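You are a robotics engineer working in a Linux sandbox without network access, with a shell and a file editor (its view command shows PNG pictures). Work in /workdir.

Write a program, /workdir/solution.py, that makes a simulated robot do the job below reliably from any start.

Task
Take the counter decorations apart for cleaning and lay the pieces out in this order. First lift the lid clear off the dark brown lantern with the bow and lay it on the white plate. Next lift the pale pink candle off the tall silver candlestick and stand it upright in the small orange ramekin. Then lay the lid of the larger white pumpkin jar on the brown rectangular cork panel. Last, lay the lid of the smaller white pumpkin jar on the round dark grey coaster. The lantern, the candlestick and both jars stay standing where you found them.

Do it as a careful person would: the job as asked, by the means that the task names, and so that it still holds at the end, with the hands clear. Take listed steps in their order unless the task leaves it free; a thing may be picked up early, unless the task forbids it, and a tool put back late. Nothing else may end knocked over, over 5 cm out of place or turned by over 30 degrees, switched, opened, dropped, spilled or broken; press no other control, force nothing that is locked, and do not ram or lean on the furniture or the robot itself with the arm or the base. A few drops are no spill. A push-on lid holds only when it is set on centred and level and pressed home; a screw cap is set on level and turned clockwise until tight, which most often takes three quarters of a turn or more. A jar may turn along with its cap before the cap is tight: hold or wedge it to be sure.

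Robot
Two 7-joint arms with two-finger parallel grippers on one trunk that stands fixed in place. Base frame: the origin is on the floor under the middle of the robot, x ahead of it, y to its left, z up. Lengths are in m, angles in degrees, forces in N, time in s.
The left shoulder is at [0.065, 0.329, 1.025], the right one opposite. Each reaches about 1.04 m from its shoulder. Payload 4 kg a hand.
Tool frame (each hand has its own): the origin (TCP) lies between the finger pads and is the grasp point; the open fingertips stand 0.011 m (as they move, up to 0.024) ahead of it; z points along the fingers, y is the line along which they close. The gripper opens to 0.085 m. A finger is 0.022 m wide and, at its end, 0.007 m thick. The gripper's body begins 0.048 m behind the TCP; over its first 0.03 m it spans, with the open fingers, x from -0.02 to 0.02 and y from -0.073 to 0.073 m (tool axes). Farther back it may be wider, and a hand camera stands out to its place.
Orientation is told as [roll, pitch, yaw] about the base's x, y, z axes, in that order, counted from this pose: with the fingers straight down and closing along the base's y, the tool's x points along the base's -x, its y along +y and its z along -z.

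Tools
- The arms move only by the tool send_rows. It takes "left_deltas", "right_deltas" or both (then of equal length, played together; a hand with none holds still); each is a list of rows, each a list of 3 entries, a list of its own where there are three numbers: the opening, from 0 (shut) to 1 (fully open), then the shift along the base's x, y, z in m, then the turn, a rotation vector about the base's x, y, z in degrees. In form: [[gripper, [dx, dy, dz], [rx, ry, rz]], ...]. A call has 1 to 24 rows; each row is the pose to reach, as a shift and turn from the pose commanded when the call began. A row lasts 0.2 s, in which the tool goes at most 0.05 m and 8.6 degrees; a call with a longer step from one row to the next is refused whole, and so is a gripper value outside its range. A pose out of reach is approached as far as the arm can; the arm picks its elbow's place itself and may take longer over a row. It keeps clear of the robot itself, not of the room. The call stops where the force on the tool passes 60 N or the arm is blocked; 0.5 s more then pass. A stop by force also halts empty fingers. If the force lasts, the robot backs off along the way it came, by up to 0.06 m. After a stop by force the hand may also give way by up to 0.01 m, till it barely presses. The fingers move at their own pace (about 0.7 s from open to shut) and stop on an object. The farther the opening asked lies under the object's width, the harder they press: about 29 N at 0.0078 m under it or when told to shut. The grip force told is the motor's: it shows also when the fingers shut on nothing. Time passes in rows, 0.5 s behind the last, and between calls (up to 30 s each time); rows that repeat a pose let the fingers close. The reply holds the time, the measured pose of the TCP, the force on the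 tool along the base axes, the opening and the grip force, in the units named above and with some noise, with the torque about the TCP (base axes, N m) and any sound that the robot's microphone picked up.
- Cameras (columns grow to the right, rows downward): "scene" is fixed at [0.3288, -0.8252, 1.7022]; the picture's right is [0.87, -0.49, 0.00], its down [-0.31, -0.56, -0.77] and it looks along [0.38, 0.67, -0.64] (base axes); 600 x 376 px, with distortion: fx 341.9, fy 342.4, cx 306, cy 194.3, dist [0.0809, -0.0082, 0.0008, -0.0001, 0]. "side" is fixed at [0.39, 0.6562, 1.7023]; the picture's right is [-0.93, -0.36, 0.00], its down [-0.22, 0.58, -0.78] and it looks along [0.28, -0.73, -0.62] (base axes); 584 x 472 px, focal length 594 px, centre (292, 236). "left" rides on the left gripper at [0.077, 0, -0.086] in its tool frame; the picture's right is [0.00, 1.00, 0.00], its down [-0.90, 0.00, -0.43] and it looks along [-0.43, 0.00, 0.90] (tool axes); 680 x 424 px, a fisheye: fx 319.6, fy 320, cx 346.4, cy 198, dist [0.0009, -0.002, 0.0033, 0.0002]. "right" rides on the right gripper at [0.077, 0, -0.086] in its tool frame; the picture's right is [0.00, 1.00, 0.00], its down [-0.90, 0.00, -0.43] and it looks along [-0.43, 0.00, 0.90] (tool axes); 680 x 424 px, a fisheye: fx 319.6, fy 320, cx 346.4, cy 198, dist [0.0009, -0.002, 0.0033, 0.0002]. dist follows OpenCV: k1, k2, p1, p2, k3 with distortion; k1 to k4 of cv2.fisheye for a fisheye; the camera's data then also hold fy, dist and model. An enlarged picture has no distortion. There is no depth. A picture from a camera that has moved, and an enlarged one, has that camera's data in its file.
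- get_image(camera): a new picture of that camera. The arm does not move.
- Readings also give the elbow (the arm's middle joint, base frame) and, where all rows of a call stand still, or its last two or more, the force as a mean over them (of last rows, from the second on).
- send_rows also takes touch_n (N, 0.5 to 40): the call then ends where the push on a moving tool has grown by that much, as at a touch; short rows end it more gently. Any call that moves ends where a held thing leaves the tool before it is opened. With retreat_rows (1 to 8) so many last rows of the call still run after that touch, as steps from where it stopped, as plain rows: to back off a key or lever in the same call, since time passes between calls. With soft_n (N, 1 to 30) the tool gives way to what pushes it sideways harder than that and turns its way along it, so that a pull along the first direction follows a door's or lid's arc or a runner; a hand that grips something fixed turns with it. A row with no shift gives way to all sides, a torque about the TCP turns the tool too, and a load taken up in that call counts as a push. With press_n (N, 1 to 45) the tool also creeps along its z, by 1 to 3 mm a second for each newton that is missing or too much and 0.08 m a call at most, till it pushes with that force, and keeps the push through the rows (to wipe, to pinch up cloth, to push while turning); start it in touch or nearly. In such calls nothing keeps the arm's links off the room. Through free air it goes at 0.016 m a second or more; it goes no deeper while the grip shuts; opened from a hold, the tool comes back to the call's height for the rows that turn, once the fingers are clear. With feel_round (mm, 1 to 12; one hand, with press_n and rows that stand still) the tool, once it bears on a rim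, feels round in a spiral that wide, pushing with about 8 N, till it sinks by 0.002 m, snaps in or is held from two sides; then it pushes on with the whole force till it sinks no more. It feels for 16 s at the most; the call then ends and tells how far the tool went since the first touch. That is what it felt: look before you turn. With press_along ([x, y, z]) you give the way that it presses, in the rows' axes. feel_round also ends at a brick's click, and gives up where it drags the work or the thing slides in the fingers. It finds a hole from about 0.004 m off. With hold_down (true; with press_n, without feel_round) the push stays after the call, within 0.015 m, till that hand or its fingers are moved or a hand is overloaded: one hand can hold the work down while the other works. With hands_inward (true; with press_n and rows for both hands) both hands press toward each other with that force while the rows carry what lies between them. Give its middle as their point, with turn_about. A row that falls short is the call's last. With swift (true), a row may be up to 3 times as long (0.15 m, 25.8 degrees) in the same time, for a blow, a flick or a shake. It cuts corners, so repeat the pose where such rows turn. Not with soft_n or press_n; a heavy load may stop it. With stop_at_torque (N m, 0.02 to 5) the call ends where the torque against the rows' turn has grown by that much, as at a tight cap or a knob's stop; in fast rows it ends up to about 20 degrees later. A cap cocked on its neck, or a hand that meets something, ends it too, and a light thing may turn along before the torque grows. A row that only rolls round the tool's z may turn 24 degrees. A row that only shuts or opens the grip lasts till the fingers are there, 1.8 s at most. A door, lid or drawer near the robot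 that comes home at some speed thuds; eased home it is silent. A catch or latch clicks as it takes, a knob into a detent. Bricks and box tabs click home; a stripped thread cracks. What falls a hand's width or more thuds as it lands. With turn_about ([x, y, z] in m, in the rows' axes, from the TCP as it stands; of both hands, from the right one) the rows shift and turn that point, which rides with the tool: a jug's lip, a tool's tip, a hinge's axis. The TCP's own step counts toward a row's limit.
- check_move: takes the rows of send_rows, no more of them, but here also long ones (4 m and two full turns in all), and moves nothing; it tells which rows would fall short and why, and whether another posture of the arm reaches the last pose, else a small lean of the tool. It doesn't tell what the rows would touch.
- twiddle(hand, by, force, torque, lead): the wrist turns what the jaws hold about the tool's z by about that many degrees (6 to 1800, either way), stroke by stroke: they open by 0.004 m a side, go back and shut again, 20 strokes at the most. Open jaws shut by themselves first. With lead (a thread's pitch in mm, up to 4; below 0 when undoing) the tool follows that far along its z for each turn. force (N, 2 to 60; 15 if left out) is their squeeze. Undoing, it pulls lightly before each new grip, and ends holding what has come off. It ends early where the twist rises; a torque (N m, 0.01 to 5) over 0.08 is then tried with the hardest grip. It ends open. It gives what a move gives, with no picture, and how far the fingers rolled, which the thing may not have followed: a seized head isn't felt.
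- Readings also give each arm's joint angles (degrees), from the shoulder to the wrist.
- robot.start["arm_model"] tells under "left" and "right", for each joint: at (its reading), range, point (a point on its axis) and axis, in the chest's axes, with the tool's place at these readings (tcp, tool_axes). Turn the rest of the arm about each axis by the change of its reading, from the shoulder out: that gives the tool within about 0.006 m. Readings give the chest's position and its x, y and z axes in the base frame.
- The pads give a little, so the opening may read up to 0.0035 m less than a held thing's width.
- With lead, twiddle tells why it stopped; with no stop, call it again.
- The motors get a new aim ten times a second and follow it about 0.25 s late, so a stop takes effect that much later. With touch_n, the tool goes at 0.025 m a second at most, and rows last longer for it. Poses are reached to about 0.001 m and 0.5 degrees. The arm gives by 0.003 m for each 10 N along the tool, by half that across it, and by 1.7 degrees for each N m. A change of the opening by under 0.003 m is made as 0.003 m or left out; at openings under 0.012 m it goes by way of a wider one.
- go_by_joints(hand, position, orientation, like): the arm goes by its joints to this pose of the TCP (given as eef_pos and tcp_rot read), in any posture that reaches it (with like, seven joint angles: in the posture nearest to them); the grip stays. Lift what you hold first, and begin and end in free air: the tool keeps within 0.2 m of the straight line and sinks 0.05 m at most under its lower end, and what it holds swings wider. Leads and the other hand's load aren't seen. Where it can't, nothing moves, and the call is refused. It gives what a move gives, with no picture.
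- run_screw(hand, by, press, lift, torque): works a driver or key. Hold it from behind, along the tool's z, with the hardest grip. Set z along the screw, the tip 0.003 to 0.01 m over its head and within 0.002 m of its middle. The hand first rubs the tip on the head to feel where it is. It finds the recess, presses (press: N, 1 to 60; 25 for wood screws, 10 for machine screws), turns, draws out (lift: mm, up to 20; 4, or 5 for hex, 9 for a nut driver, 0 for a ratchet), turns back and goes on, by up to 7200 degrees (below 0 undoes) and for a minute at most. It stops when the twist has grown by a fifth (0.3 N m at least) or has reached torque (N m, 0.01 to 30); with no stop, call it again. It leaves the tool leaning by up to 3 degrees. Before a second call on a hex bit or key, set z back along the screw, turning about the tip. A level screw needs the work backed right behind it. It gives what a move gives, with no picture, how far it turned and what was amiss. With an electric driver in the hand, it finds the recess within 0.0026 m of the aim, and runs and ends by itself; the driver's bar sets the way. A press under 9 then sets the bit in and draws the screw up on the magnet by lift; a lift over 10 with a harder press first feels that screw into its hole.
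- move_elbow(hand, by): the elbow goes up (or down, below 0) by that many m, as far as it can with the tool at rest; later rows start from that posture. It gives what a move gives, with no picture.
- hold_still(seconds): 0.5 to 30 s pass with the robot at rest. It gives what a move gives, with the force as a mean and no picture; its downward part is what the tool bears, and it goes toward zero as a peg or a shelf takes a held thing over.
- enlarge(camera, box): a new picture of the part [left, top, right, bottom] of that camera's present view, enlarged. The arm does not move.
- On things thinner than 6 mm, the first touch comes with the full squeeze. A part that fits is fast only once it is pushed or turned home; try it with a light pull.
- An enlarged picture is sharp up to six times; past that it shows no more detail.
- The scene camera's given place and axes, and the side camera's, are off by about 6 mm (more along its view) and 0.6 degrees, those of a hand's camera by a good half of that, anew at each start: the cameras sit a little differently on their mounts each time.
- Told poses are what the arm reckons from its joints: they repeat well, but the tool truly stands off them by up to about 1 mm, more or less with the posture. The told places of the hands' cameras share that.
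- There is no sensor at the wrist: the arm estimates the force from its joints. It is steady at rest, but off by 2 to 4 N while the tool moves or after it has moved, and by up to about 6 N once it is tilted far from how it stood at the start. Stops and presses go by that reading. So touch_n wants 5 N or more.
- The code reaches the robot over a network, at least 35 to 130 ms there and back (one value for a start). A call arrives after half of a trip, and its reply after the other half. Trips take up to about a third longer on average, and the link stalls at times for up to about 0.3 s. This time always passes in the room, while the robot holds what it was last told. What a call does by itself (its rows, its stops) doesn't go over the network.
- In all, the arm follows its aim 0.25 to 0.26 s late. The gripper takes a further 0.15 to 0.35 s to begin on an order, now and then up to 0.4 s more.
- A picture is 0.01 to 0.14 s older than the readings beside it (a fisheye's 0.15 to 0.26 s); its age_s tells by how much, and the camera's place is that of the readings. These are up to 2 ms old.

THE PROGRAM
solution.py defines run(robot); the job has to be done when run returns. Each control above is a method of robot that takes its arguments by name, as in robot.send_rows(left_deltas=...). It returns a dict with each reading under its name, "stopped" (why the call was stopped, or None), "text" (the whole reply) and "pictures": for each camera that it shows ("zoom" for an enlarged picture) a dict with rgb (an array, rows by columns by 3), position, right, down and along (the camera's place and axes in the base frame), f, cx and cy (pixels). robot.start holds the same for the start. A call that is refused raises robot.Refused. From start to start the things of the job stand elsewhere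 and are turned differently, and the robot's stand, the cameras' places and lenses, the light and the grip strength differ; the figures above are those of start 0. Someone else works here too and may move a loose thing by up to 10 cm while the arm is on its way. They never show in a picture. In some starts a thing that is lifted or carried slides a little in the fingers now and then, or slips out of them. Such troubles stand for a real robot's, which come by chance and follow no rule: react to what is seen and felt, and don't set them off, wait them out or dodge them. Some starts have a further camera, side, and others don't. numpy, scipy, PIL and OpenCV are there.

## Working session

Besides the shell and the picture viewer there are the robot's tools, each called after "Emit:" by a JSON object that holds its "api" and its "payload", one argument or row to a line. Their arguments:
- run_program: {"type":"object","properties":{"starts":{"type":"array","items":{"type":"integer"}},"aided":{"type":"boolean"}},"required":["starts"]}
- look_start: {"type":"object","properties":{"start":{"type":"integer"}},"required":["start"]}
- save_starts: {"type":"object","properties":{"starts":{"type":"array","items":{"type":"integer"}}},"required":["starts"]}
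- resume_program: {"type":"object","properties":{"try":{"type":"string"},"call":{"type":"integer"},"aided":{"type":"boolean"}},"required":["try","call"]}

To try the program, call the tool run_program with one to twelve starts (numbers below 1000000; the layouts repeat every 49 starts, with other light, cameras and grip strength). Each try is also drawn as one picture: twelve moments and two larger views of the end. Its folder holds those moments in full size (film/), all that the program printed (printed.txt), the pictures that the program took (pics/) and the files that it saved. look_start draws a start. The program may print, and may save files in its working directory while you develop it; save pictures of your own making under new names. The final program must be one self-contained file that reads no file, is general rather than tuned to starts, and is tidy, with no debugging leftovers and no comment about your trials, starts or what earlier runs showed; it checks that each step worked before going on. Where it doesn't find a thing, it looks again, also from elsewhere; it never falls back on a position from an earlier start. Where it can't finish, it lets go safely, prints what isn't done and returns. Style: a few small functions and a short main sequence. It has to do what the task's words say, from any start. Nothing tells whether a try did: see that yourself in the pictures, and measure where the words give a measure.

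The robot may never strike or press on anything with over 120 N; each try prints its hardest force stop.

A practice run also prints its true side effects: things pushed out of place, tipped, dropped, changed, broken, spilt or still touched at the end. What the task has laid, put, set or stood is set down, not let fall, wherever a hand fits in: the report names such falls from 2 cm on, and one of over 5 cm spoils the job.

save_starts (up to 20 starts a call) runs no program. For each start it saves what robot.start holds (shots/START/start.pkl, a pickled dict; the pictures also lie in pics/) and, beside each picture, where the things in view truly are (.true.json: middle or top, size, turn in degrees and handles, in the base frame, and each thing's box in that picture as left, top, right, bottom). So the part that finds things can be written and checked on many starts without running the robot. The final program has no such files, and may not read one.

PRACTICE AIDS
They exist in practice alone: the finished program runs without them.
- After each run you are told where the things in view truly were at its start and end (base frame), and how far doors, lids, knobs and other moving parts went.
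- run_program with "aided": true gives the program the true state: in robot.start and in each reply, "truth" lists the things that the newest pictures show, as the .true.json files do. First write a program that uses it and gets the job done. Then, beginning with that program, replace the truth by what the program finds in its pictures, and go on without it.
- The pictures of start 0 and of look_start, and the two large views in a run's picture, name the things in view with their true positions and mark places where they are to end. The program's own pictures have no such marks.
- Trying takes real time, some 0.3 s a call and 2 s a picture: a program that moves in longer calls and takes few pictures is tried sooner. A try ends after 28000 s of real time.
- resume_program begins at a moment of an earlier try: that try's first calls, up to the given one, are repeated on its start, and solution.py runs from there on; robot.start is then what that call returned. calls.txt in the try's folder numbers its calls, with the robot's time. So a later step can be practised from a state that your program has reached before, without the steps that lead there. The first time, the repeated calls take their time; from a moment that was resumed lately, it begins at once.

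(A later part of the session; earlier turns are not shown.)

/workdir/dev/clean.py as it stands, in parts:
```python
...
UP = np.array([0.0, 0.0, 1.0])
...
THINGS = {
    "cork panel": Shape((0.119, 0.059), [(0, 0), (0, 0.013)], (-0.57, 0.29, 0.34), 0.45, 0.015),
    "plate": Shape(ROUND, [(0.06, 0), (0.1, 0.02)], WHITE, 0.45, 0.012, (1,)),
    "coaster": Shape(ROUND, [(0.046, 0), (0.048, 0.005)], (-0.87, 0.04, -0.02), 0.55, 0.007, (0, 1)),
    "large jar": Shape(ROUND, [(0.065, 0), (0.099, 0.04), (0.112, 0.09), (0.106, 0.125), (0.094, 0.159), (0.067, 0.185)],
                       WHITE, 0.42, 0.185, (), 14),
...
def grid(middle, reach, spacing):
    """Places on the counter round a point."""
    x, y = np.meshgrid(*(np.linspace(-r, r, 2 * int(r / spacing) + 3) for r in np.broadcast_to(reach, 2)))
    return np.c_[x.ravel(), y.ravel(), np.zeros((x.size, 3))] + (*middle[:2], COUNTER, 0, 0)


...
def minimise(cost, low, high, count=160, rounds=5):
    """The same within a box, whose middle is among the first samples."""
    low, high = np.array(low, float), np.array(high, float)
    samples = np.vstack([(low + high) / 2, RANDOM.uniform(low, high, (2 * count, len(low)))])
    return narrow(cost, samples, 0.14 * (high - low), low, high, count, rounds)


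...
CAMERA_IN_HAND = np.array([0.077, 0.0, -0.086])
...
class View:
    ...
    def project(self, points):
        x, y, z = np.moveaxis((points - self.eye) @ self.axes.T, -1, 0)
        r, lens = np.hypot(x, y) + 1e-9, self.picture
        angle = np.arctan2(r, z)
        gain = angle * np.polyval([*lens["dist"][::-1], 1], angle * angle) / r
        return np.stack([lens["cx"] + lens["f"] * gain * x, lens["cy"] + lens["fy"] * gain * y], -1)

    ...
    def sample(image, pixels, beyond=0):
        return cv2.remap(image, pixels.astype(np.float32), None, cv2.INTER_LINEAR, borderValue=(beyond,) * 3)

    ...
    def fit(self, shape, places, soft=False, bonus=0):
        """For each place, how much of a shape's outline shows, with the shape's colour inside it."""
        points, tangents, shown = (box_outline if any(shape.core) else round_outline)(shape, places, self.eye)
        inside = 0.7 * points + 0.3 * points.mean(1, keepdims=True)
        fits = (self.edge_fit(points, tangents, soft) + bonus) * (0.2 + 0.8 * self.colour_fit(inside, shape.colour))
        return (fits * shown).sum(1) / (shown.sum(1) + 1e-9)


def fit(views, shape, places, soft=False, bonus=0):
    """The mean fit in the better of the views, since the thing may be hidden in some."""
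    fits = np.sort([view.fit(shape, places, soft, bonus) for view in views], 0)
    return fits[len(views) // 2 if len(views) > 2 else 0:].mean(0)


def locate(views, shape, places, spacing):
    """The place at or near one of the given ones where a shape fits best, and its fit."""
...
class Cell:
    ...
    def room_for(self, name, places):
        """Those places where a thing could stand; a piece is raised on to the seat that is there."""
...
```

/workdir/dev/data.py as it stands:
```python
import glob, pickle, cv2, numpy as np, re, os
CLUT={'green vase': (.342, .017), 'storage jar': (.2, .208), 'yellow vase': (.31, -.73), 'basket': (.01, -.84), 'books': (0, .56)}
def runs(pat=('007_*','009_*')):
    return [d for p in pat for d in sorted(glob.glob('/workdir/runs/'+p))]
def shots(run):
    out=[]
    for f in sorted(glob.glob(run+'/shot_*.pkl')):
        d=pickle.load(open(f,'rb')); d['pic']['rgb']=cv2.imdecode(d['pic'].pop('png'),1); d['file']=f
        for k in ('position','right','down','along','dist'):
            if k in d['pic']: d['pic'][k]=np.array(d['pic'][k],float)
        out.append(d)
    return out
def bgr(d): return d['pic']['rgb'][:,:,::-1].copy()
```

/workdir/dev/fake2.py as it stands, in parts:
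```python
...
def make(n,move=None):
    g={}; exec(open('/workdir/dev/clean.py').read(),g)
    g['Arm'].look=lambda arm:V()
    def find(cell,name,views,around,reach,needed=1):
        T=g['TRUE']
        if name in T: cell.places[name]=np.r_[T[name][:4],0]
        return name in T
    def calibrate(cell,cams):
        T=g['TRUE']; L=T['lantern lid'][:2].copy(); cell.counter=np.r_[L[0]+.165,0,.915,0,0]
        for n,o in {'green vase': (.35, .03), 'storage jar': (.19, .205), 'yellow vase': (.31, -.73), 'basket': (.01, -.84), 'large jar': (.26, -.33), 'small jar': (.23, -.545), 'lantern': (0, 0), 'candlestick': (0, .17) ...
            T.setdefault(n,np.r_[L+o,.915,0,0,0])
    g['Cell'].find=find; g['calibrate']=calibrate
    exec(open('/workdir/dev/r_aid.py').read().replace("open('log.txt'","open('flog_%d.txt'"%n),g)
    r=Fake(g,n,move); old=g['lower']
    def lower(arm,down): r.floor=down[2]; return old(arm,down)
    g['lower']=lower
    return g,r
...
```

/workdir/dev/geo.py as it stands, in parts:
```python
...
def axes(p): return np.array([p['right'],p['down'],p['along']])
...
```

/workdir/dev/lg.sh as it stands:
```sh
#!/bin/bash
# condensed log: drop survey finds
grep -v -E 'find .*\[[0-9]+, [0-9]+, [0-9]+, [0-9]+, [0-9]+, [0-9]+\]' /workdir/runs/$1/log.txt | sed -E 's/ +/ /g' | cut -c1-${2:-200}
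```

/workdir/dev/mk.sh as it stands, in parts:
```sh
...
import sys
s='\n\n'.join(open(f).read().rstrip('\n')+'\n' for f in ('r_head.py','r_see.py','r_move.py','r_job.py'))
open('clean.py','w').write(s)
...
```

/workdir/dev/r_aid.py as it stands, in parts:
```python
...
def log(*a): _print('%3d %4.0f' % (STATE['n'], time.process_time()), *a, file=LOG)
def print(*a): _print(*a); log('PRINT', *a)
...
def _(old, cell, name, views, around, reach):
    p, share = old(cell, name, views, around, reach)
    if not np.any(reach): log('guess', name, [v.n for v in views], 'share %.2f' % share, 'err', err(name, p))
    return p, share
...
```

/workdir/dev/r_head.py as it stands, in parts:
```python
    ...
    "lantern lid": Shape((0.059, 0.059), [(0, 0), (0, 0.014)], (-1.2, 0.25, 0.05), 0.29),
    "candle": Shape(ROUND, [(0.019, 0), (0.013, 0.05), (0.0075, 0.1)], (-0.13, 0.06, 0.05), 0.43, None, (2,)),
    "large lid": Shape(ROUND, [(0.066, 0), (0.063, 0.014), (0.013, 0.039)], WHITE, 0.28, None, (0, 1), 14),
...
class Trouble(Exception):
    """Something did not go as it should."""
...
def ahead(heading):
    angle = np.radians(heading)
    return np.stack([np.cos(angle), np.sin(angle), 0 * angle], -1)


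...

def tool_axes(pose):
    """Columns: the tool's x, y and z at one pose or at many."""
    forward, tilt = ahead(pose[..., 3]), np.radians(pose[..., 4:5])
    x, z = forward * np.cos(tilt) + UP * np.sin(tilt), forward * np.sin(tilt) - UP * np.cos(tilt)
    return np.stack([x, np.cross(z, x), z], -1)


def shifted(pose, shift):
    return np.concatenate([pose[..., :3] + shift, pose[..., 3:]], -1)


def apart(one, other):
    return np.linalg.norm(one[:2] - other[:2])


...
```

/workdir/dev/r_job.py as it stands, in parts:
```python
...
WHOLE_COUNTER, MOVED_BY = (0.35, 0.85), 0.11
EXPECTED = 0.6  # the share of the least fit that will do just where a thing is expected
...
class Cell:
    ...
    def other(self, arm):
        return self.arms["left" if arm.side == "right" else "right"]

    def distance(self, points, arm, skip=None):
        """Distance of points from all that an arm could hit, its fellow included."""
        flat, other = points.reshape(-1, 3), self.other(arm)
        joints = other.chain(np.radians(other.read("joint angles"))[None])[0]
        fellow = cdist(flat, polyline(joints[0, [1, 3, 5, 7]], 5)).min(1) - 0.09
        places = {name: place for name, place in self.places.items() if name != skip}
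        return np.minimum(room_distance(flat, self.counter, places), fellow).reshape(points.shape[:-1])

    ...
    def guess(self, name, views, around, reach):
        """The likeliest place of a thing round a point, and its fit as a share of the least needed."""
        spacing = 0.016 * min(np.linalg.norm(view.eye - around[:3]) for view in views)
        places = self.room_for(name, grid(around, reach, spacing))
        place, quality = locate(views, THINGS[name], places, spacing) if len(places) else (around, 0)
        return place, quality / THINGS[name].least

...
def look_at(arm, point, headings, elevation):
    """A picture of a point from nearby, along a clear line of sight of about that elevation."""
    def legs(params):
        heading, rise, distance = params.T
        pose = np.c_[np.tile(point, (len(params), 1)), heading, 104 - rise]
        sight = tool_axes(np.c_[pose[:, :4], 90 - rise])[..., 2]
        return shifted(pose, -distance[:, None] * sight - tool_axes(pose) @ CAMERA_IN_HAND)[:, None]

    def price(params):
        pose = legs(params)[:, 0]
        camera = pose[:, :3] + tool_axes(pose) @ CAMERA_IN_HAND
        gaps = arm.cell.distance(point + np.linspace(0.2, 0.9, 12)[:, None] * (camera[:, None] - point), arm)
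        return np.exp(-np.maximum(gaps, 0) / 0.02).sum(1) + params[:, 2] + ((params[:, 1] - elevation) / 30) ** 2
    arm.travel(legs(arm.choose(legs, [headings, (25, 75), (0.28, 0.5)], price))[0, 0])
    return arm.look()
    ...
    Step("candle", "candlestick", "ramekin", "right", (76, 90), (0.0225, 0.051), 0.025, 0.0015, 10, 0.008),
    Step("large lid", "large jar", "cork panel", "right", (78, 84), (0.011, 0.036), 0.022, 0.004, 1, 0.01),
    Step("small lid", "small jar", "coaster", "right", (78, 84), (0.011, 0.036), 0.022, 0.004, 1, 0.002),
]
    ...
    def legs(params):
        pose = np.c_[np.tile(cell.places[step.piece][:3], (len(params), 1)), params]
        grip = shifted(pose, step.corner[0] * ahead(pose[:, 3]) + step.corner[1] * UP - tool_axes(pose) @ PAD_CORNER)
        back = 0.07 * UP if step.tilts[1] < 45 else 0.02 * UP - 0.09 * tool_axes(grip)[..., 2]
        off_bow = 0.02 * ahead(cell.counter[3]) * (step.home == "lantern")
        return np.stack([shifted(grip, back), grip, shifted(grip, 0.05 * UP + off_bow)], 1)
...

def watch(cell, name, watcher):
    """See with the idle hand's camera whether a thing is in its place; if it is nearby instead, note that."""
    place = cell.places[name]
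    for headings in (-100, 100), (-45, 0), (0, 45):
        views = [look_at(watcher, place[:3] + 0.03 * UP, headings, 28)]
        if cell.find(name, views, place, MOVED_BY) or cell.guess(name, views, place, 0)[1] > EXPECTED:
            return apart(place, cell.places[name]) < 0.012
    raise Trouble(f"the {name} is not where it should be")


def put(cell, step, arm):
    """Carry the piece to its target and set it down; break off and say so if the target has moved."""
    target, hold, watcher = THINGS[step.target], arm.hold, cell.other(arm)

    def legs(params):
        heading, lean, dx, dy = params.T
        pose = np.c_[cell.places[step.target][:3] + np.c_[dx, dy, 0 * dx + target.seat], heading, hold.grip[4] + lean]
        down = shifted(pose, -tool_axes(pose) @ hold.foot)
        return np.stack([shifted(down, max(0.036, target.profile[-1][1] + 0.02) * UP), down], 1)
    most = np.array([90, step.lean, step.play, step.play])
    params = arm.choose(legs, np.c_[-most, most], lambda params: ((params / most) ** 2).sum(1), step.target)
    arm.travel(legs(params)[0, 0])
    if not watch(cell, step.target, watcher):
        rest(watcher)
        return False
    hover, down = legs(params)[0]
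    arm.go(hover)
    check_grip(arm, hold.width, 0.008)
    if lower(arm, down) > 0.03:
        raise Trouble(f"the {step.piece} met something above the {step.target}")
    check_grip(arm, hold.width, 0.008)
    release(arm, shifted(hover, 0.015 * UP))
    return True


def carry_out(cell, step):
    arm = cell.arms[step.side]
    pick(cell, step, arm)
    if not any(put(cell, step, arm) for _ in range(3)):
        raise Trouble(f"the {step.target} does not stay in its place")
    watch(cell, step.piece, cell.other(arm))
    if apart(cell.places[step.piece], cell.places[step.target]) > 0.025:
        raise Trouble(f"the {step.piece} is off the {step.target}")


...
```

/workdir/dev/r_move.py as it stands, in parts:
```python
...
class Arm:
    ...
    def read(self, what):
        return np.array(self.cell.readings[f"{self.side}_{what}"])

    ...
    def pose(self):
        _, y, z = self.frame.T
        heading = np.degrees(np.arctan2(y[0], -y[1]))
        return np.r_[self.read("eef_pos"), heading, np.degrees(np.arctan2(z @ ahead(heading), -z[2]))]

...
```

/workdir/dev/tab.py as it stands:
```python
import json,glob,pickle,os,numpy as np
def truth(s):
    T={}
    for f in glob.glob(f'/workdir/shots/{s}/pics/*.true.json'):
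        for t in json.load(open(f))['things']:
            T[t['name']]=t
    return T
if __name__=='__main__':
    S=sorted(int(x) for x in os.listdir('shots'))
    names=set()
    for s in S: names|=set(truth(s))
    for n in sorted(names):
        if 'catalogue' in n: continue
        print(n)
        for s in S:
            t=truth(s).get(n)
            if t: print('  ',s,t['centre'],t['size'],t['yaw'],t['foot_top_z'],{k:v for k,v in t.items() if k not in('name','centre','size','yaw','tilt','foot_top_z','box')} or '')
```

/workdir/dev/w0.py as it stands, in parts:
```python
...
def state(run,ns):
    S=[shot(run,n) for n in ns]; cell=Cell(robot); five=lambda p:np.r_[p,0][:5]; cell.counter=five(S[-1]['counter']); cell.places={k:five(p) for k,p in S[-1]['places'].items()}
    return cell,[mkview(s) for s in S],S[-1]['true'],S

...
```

```bash
cd /workdir/dev && grep -B3 -A3 'gap 0.00[0-9]' flog_20.txt flog_26.txt flog_8.txt | sed -E 's/ +/ /g' | cut -c1-150; grep -l PRINT flog_*.txt; python3 - <<'E'
from tab import truth
for n in (20,26,8):
    T=truth(n); print(n,{k:(list(v['centre'][:2]),v['yaw']) for k,v in T.items() if k in('slate coaster','blistered cork panel','side plate','coaster','cork panel','plate')})
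E
```

```text
flog_20.txt- 65 272 choose right small lid [-0.997 78. ] gap 0.031
flog_20.txt- 65 273 travel right [ 0.753 -0.343 1.17 -0.997 78. ] gap 0.049
flog_20.txt- 66 273 confirm small lid 16 ok q 1.00 err [0. 0. 0.]
flog_20.txt: 69 274 choose right coaster [36.718 -0.092 0. 0. ] gap 0.000
flog_20.txt- 69 275 travel right [ 0.672 -0.342 1.01 36.718 77.908] minx 0.65 maxz 1.19 gap 0.016
flog_20.txt- 69 275 carry 17/21 14/22 10/22 6/21 2/20 1/16 2/11 0/4
flog_20.txt- 70 275 choose left None [-62.58 25. 0.5 ] gap 0.028
--
flog_26.txt- 66 350 choose right small lid [-0.846 78. ] gap 0.031
flog_26.txt- 66 351 travel right [ 0.753 -0.344 1.17 -0.846 78. ] gap 0.049
flog_26.txt- 67 351 confirm small lid 16 ok q 1.00 err [0. 0. 0.]
flog_26.txt: 70 352 choose right coaster [35.452 -0.029 0. -0.001] gap 0.008
flog_26.txt- 70 352 travel right [ 0.614 -0.348 1.01 35.452 77.971] minx 0.61 maxz 1.19 gap 0.011
flog_26.txt- 70 352 carry 23/21 18/21 15/22 13/22 11/22 9/21 7/18 5/14 2/8
flog_26.txt- 71 353 choose left None [-67.751 26.746 0.5 ] gap 0.040
--
flog_8.txt- 30 109 travel right [ 0.604 0.359 1.297 42.711 90. ] gap 0.050
flog_8.txt- 32 109 confirm candle 10 ok q 1.00 err [0. 0. 0.]
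flog_8.txt- 35 109 HOLD candle [-0.012 -0. 0.0005] tilt 0.0 w 0.023 0.023 tcp [ 0.6696 0.4197 1.327 42.7106 90.0007]
flog_8.txt: 35 110 choose right ramekin [ 10.037 -10. -0.002 0.002] gap 0.009
flog_8.txt- 35 111 travel right [ 0.963 0.124 1.046 10.037 80. ] minx 0.67 maxz 1.33 gap 0.022
flog_8.txt- 35 111 carry 41/35 37/34 32/33 28/31 25/29 21/27 17/23 13/20 9/16 5/12 0/7
flog_8.txt- 36 111 choose left None [-61.466 38.767 0.463] gap 0.021
20 {'side plate': ([0.595, -0.009], 91.0), 'blistered cork panel': ([0.536, -0.302], 82.0), 'slate coaster': ([0.679, -0.337], 83.0)}
26 {'side plate': ([0.6, -0.02], -90.0), 'blistered cork panel': ([0.62, -0.21], 0.0), 'slate coaster': ([0.621, -0.342], 16.0)}
8 {'side plate': ([0.65, 0.03], -90.0), 'blistered cork panel': ([0.67, -0.16], 0.0), 'slate coaster': ([0.611, -0.349], 28.0)}
```

```bash
cd /workdir/dev && sed -i 's/0.022, 0.004, 1, 0.01/0.022, 0.004, 12, 0.01/; s/0.022, 0.004, 1, 0.002/0.022, 0.004, 12, 0.002/' r_job.py && ./mk.sh r_aid.py && (python3 fake2.py 20 22 0 & python3 fake2.py 26 21 33; wait); grep -h -E 'choose right (coaster|cork)' flog_{20,26,22,21,0,33}.txt | sed -E 's/ +/ /g'
```

```text
== start 26 27s [0.007, 0.01, 0.012, 0.017, 0.018]
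== start 20 29s [0.008, 0.011, 0.016, 0.017, 0.017]
== start 21 29s [0.01, 0.011, 0.014, 0.017, 0.018]
== start 22 28s [0.01, 0.014, 0.016, 0.016, 0.017]
== start 0 25s [0.012, 0.015, 0.015, 0.017, 0.02]
== start 33 28s [0.011, 0.011, 0.017, 0.02, 0.02]
 52 15 choose right cork panel [-51.361 -0.921 -0. 0.001] gap 0.022
 69 23 choose right coaster [35.303 -5.577 0. 0. ] gap 0.008
 53 13 choose right cork panel [-28.576 -0.978 -0. -0. ] gap 0.022
 70 21 choose right coaster [35.687 0.108 -0. -0.001] gap 0.007
 53 43 choose right cork panel [-32.213 -1.467 0. -0. ] gap 0.021
 70 51 choose right coaster [21.808 -1.098 -0. -0. ] gap 0.014
 53 42 choose right cork panel [-30.012 -0.918 0. -0. ] gap 0.022
 70 50 choose right coaster [48.04 -0.504 -0. -0. ] gap 0.010
 53 68 choose right cork panel [-35.884 -0.708 -0. -0. ] gap 0.022
 70 76 choose right coaster [23.12 0.122 -0. 0. ] gap 0.015
 53 70 choose right cork panel [-30.012 -0.918 0. -0. ] gap 0.022
 70 78 choose right coaster [48.036 0.336 0. -0. ] gap 0.011
```

Emit:
{"api": "run_program", "payload": {
  "starts": [20],
  "aided": true
}}

```text
start 20: the program ran to its end; ended at 303 s after 125 calls; force stops 0; side effects: none; picture: runs/033_start20/film.png
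truly, at the start (base frame, m): lantern lid middle [0.62, 0.2, 1.154], turned -90.0 degrees; side plate middle [0.595, -0.009, 0.925], turned 91.0 degrees; mauve cone candle middle [0.62, 0.37, 1.265], turned -90.0 degrees; orange ramekin middle [0.816, 0.101, 0.938], turned 97.0 degrees; large pumpkin jar lid middle [0.88, -0.13, 1.131], turned -90.0 degrees; blistered cork panel middle [0.536, -0.302, 0.922], turned 82.0 degrees; small pumpkin jar lid middle [0.85, -0.345, 1.111], turned -90.0 degrees; slate coaster middle [0.679, -0.337, 0.918], turned 83.0 degrees; silver candlestick middle [0.62, 0.37, 1.065], turned -90.0 degrees; brown candle lantern middle [0.612, 0.2, 1.057], turned -90.0 degrees; sewing basket lid middle [0.629, -0.64, 1.094], turned to -0.0 degrees (shut 0.0, open 100.0); home catalogue middle [0.618, 0.643, 0.991], turned -96.0 degrees; home catalogue middle [0.619, 0.624, 0.952], turned -86.0 degrees; home catalogue middle [0.63, 0.633, 0.979], turned -90.0 degrees; home catalogue middle [0.632, 0.626, 0.967], turned -89.0 degrees; wicker sewing basket middle [0.63, -0.64, 0.997], turned -90.0 degrees
truly, at the end (base frame, m): lantern lid middle [0.593, -0.009, 0.952], turned -89.0 degrees; side plate middle [0.595, -0.009, 0.925], turned 91.0 degrees; mauve cone candle middle [0.816, 0.104, 0.969], turned -108.0 degrees; orange ramekin middle [0.816, 0.101, 0.938], turned 97.0 degrees; large pumpkin jar lid middle [0.542, -0.298, 0.961], turned -129.0 degrees; blistered cork panel middle [0.536, -0.302, 0.922], turned 82.0 degrees; small pumpkin jar lid middle [0.685, -0.338, 0.953], turned -162.0 degrees; slate coaster middle [0.679, -0.337, 0.918], turned 83.0 degrees; silver candlestick middle [0.62, 0.37, 1.065], turned -90.0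 degrees
truly, parts that move: sewing basket lid turns from 0 (shut) to 100 (open) degrees: -0 at the start, -0 to -0 on the way, -0 at the end; baking cabinet top drawer slides from 0 (shut) to 420 (open) mm: 0 at the start, 0 to 0 on the way, 0 at the end; china cupboard right door turns from 0 (shut) to 100 (open) degrees: 0 at the start, 0 to 0 on the way, 0 at the end
```

```bash
cd /workdir/dev && ./lg.sh 033_start20 150 | grep -v -E 'travel|stopped|carry'
```

```text
 25 26 choose left lantern lid [-0.349 24. ] gap 0.032
 28 26 confirm lantern lid 7 ok q 0.51 err [ 0.8 -0.5 0. ]
 31 26 HOLD lantern lid [-0.0179 0.0002 0.0349] tilt 0.0 w 0.0432 0.0432 tcp [ 0.6432 0.1993 1.2391 -0.181 23.9002]
 31 26 choose left plate [0. 0. 0. 0.] gap 0.020
 32 27 choose right None [69.806 25. 0.5 ] gap 0.068
 35 28 find plate [8] reach 0.11 ok q 0.53 err [-1. -1.2 0. ]
 38 28 touch True dz 2.1 w 0.0432
 40 28 choose right None [63.249 25. 0.5 ] gap 0.149
 43 28 find lantern lid [9] reach 0.11 ok q 0.54 err [ 1.4 3.7 -1. ]
 48 31 choose right candle [40.375 76.687] gap 0.044
 51 31 confirm candle 10 ok q 0.45 err [-0.3 -1.7 0. ]
 54 32 HOLD candle [-0.0172 -0.0009 0.0035] tilt 1.0 w 0.0249 0.0249 tcp [ 0.6209 0.3706 1.3315 40.4899 77.1003]
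 54 32 choose right ramekin [24.493 -1.904 0. 0. ] gap 0.011
 55 33 choose left None [-70.329 30.31 0.498] gap 0.032
 58 35 find ramekin [11] reach 0.11 ok q 0.52 err [-0.9 0.7 0. ]
 62 35 touch True dz 0.2 w 0.0249
 64 35 choose left None [-69.222 30.056 0.5 ] gap 0.033
 67 35 find candle [12] reach 0.11 NO q 0.28 err [-111.3 -121.7 -4. ]
 67 35 guess candle [12] share 0.58 err [-1.6 3.8 0. ]
 67 35 choose left None [-45. 53.906 0.5 ] gap 0.024
 70 36 find candle [13] reach 0.11 NO q 0.26 err [107.7 72.6 -4. ]
 70 36 guess candle [13] share 0.90 err [ 8.4 -7. 0. ]
 76 39 choose right large lid [-1.186 78. ] gap 0.019
 79 40 confirm large lid 14 ok q 0.34 err [-2.6 -1.1 0. ]
 81 40 MOVED send_rows large lid [ 0.88 -0.13 1.1 -90. 0. 1.131] -> [ 0.88 -0.125 1.099 -90. 5. 1.136] L [ 0.3003 0.33 1.2998 0.2 59.9 ] R [ 0.8684 -0
 82 40 HOLD large lid [-0.0177 -0.0021 0.0156] tilt 8.0 w 0.022 0.022 tcp [ 0.8684 -0.1335 1.1966 -1.0965 77.8398]
 82 40 choose right cork panel [-45.467 -1.161 0. 0. ] gap 0.021
 83 42 choose left None [-100. 44.748 0.5 ] gap 0.026
 86 43 find cork panel [15] reach 0.11 NO q 0.42 err [-0.7 1.2 0. ]
 86 43 guess cork panel [15] share 0.93 err [-0.7 1.3 0. ]
 88 43 HOLD large lid [-0.0203 -0.0014 0.015 ] tilt 7.0 w 0.0215 0.022 tcp [ 0.533 -0.2929 0.9992 -45.6156 76.9007]
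 89 43 touch True dz 4.1 w 0.0215
 91 43 choose left None [-100. 43.424 0.5 ] gap 0.027
 94 44 find large lid [16] reach 0.11 ok q 0.36 err [-0.4 1.8 0. ]
 99 47 choose right small lid [-0.933 78. ] gap 0.028
102 48 confirm small lid 17 ok q 0.32 err [-1.8 -2.5 0. ]
104 48 MOVED send_rows small lid [ 0.85 -0.345 1.08 -90. 0. 1.111] -> [ 0.851 -0.342 1.079 -89. 5. 1.116] L [ 0.3 0.3302 1.3004 -0.0866 60. ] R [ 0.83
105 49 choose right coaster [-79.103 -2.654 0. -0. ] gap 0.012
106 50 choose left None [-4.826 50.053 0.5 ] gap 0.027
109 52 find coaster [18] reach 0.11 NO q 0.51 err [-1.3 0. 0. ]
109 52 guess coaster [18] share 0.92 err [-1.1 -0.2 0. ]
112 52 touch True dz 2.9 w 0.0215
113 52 MOVED send_rows small lid [ 0.684 -0.338 0.919 -164. 7. 0.958] -> [ 0.685 -0.338 0.922 -162. 0. 0.953] L [ 0.3822 -0.3124 1.2157 -4.7772 53.800
114 52 choose left None [ 0.539 32.726 0.5 ] gap 0.033
117 53 find small lid [19] reach 0.11 ok q 0.38 err [-0.1 -0.7 0. ]
```

```bash
cd /workdir/dev && cat > w11.py <<'E'
exec(open('w0.py').read())
import re
C=[]
for n in (16,17,18,19,20,22,23,24,25,26,27,28):
    r='029_start%d'%n
    for tag,ns in (('done',[15]),('confirm',[12])):
        cell,V,T,S=state(r,ns); C.append((tag,V,T['candle'],cell))
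for ns in [12],[13]:
    cell,V,T,S=state('033_start20',ns); C.append(('done',V,T['candle'],cell))
F=[]
for run,ns in (('029_start18',[40,41]),('029_start18',[42,43]),('033_start20',[12]),('033_start20',[13]),('029_start17',[15]),('029_start26',[15])):
    cell,V,T,S=state(run,ns); F.append((cell,V,T))
base=THINGS['candle']
def best(V,sh,t): return minimise(lambda at:-fit(V,sh,at),np.r_[t[:3],0,0]-(.004,.004,0,0,0),np.r_[t[:3],0,0]+(.004,.004,0,0,0))
for name,sh in [('now',base)]+[('b%.2f'%b,base._replace(colour=(b,.06,.05))) for b in (-.3,-.45)]+[('b-.35 c',base._replace(colour=(-.35,.09,.04))),('norim',base._replace(colour=(-.35,.06,.05),rims=()))]:
    out={}
    for tag,V,t,cell in C: out.setdefault(tag,[]).append(fit(V,sh,best(V,sh,t)[None])[0])
    fl=[]
    for cell,V,T in F:
        c=V[0].eye+V[0].axes[2]*.35; P=cell.room_for('candle',grid(c,.25,.005)); P=P[np.hypot(*(P[:,:2]-T['candle'][:2]).T)>.06]
        fl.append(locate(V,sh,P,.005)[1])
    print(name,{k:np.sort(v).round(2) for k,v in out.items()},'false',np.round(fl,2),flush=True)
cols=[v.sample(v.colour,v.project(np.array([[t[:3]+z*UP for z in (.05,.07,.09)]])))[0].mean(0) for tag,V,t,cell in C for v in V]
for tag in 'done','confirm': print(tag,np.median([c for c,x in zip(cols,C) if x[0]==tag],0))
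E
python3 w11.py
```

```text
now {'done': array([0.25, 0.32, 0.35, 0.35, 0.35, 0.35, 0.36, 0.41, 0.43, 0.44, 0.48, 0.5 , 0.51, 0.52]), 'confirm': array([0.43, 0.44, 0.45, 0.47, 0.48, 0.48, 0.5 , 0.5 , 0.5 , 0.51, 0.51, 0.54])} false [0.31 0.4  0.21 0.35 0.7  0.32]
b-0.30 {'done': array([0.26, 0.34, 0.36, 0.36, 0.39, 0.39, 0.4 , 0.43, 0.47, 0.47, 0.49, 0.53, 0.53, 0.53]), 'confirm': array([0.43, 0.43, 0.44, 0.46, 0.46, 0.47, 0.47, 0.48, 0.48, 0.49, 0.51, 0.52])} false [0.29 0.39 0.29 0.43 0.58 0.24]
b-0.45 {'done': array([0.24, 0.33, 0.33, 0.33, 0.38, 0.39, 0.4 , 0.4 , 0.44, 0.46, 0.46, 0.49, 0.5 , 0.5 ]), 'confirm': array([0.38, 0.39, 0.4 , 0.4 , 0.4 , 0.4 , 0.41, 0.44, 0.44, 0.44, 0.44, 0.46])} false [0.22 0.35 0.31 0.45 0.45 0.24]
b-.35 c {'done': array([0.26, 0.35, 0.36, 0.37, 0.39, 0.4 , 0.41, 0.42, 0.47, 0.47, 0.49, 0.53, 0.53, 0.54]), 'confirm': array([0.41, 0.41, 0.43, 0.43, 0.44, 0.44, 0.45, 0.46, 0.46, 0.47, 0.48, 0.49])} false [0.26 0.36 0.31 0.48 0.5  0.23]
norim {'done': array([0.31, 0.41, 0.48, 0.49, 0.52, 0.52, 0.55, 0.55, 0.57, 0.57, 0.59, 0.62, 0.65, 0.7 ]), 'confirm': array([0.46, 0.48, 0.48, 0.48, 0.53, 0.53, 0.53, 0.54, 0.55, 0.56, 0.57, 0.59])} false [0.36 0.49 0.43 0.62 0.65 0.34]
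done [-0.206  0.031 -0.018]
confirm [-0.351  0.082  0.088]
```

```bash
cd /workdir/dev && python3 - <<'P'
def sub(f,a,b):
    s=open(f).read(); assert s.count(a)==1,(f,a,s.count(a)); open(f,'w').write(s.replace(a,b))
sub('r_head.py','(-0.13, 0.06, 0.05), 0.43,','(-0.27, 0.06, 0.04), 0.43,')
sub('r_job.py','''        pose = legs(params)[:, 0]
        camera = pose[:, :3] + tool_axes(pose) @ CAMERA_IN_HAND
        gaps = arm.cell.distance(point + np.linspace(0.2, 0.9, 12)[:, None] * (camera[:, None] - point), arm)
        return np.exp(-np.maximum(gaps, 0) / 0.02).sum(1) + params[:, 2] + ((params[:, 1] - elevation) / 30) ** 2
''','''        heading, rise, distance = params.T
        along = np.arange(0.07, 0.45, 0.025)[:, None]
        gaps = arm.cell.distance(point - along * fingers(heading, 90 - rise)[:, None], arm)
        return np.exp(-np.maximum(gaps, 0) / 0.02).sum(1) + 3 * distance + ((rise - elevation) / 30) ** 2
''')
sub('r_job.py','''        sight = tool_axes(np.c_[pose[:, :4], 90 - rise])[..., 2]
        return shifted(pose, -distance[:, None] * sight - tool_axes(pose) @ CAMERA_IN_HAND)[:, None]
''','''        return shifted(pose, -distance[:, None] * fingers(heading, 90 - rise) - tool_axes(pose) @ CAMERA_IN_HAND)[:, None]
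''')
sub('r_head.py','''def tool_axes(pose):
    """Columns: the tool's x, y and z at one pose or at many."""
    forward, tilt = ahead(pose[..., 3]), np.radians(pose[..., 4:5])
    x, z = forward * np.cos(tilt) + UP * np.sin(tilt), forward * np.sin(tilt) - UP * np.cos(tilt)
''','''def pointing(heading, tilt):
    """The direction that swings from straight down by tilt toward heading."""
    angle = np.radians(tilt)[..., None]
    return ahead(heading) * np.sin(angle) - UP * np.cos(angle)


def tool_axes(pose):
    """Columns: the tool's x, y and z at one pose or at many."""
    x, z = pointing(pose[..., 3], pose[..., 4] + 90), pointing(pose[..., 3], pose[..., 4])
''')
s=open('r_job.py').read().replace('fingers(heading','pointing(heading')
a=s.index('def watch('); b=s.index('def put(')
s=s[:a]+'''def watch(cell, name, watcher, reach):
    """Find a thing at or near its place with the idle hand's camera; say whether it has stayed there."""
    for headings in (-100, 100), (-45, 0), (0, 45):
        view = look_at(watcher, cell.places[name][:3] + 0.03 * UP, headings, 30)
        place, share = cell.guess(name, [view], cell.places[name], reach)
        stayed = apart(place, cell.places[name]) < 0.012
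        if share > (EXPECTED if stayed else 1):
            cell.places[name] = place
            return stayed
    raise Trouble(f"the {name} is not where it should be")


'''+s[b:]
open('r_job.py','w').write(s)
sub('r_job.py','watch(cell, step.target, watcher)','watch(cell, step.target, watcher, MOVED_BY)')
sub('r_job.py','watch(cell, step.piece, cell.other(arm))','watch(cell, step.piece, cell.other(arm), 0.01)')
sub('r_aid.py',"if not np.any(reach): log('guess', name, [v.n for v in views], 'share %.2f' % share,","if len(views) == 1: log('watch', name, [v.n for v in views], 'share %.2f' % share,")
sub('fake2.py',"    g['Cell'].find=find;","    g['Cell'].guess=lambda cell,name,*a:(np.r_[g['TRUE'][name][:4],0],2)\n    g['Cell'].find=find;")
P
./mk.sh r_aid.py && (python3 fake2.py 20 22 0 & python3 fake2.py 26 8 17; wait); grep -h -E 'choose .* None|PRINT' flog_{20,22,8}.txt | sed -E 's/ +/ /g'
```

```text
== start 26 27s [0.007, 0.01, 0.012, 0.017, 0.019]
== start 20 30s [0.008, 0.011, 0.016, 0.017, 0.017]
== start 8 30s [0.007, 0.014, 0.017, 0.018, 0.018]
== start 22 32s [0.008, 0.014, 0.014, 0.016, 0.016]
== start 17 27s [0.012, 0.014, 0.017, 0.02, 0.02]
== start 0 28s [0.011, 0.011, 0.011, 0.012, 0.015]
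 18 3 choose right None [62.66 25. 0.321] gap 0.031
 24 4 choose right None [63.274 25. 0.299] gap 0.028
 35 9 choose left None [-67.288 28.465 0.5 ] gap 0.017
 42 11 choose left None [-69.43 29.886 0.49 ] gap 0.030
 53 17 choose left None [-100. 45.857 0.452] gap 0.026
 59 19 choose left None [-100. 44.259 0.441] gap 0.024
 70 25 choose left None [-50.968 26.447 0.32 ] gap 0.036
 76 26 choose left None [-50.59 25. 0.315] gap 0.032
 18 32 choose right None [66.032 25. 0.292] gap 0.034
 24 34 choose right None [67.046 25. 0.28 ] gap 0.040
 35 40 choose left None [-60.188 33.338 0.5 ] gap 0.020
 42 41 choose left None [-60.624 32.94 0.499] gap 0.022
 54 48 choose left None [-96.188 42.514 0.5 ] gap 0.020
 60 49 choose left None [-96.56 40.031 0.492] gap 0.020
 71 55 choose left None [-51.231 28.448 0.342] gap 0.032
 77 57 choose left None [-46.849 27.007 0.334] gap 0.030
 18 30 choose right None [60.641 25. 0.301] gap 0.034
 24 31 choose right None [60.235 25. 0.28 ] gap 0.034
 36 36 choose left None [-60.518 38.598 0.446] gap 0.019
 43 38 choose left None [-62.493 38.518 0.446] gap 0.024
 55 45 choose left None [-64.809 28.389 0.33 ] gap 0.018
 61 46 choose left None [-63.973 25. 0.445] gap 0.025
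 72 53 choose left None [-94.192 42.698 0.5 ] gap 0.026
 78 54 choose left None [-95.137 41.534 0.5 ] gap 0.026
```

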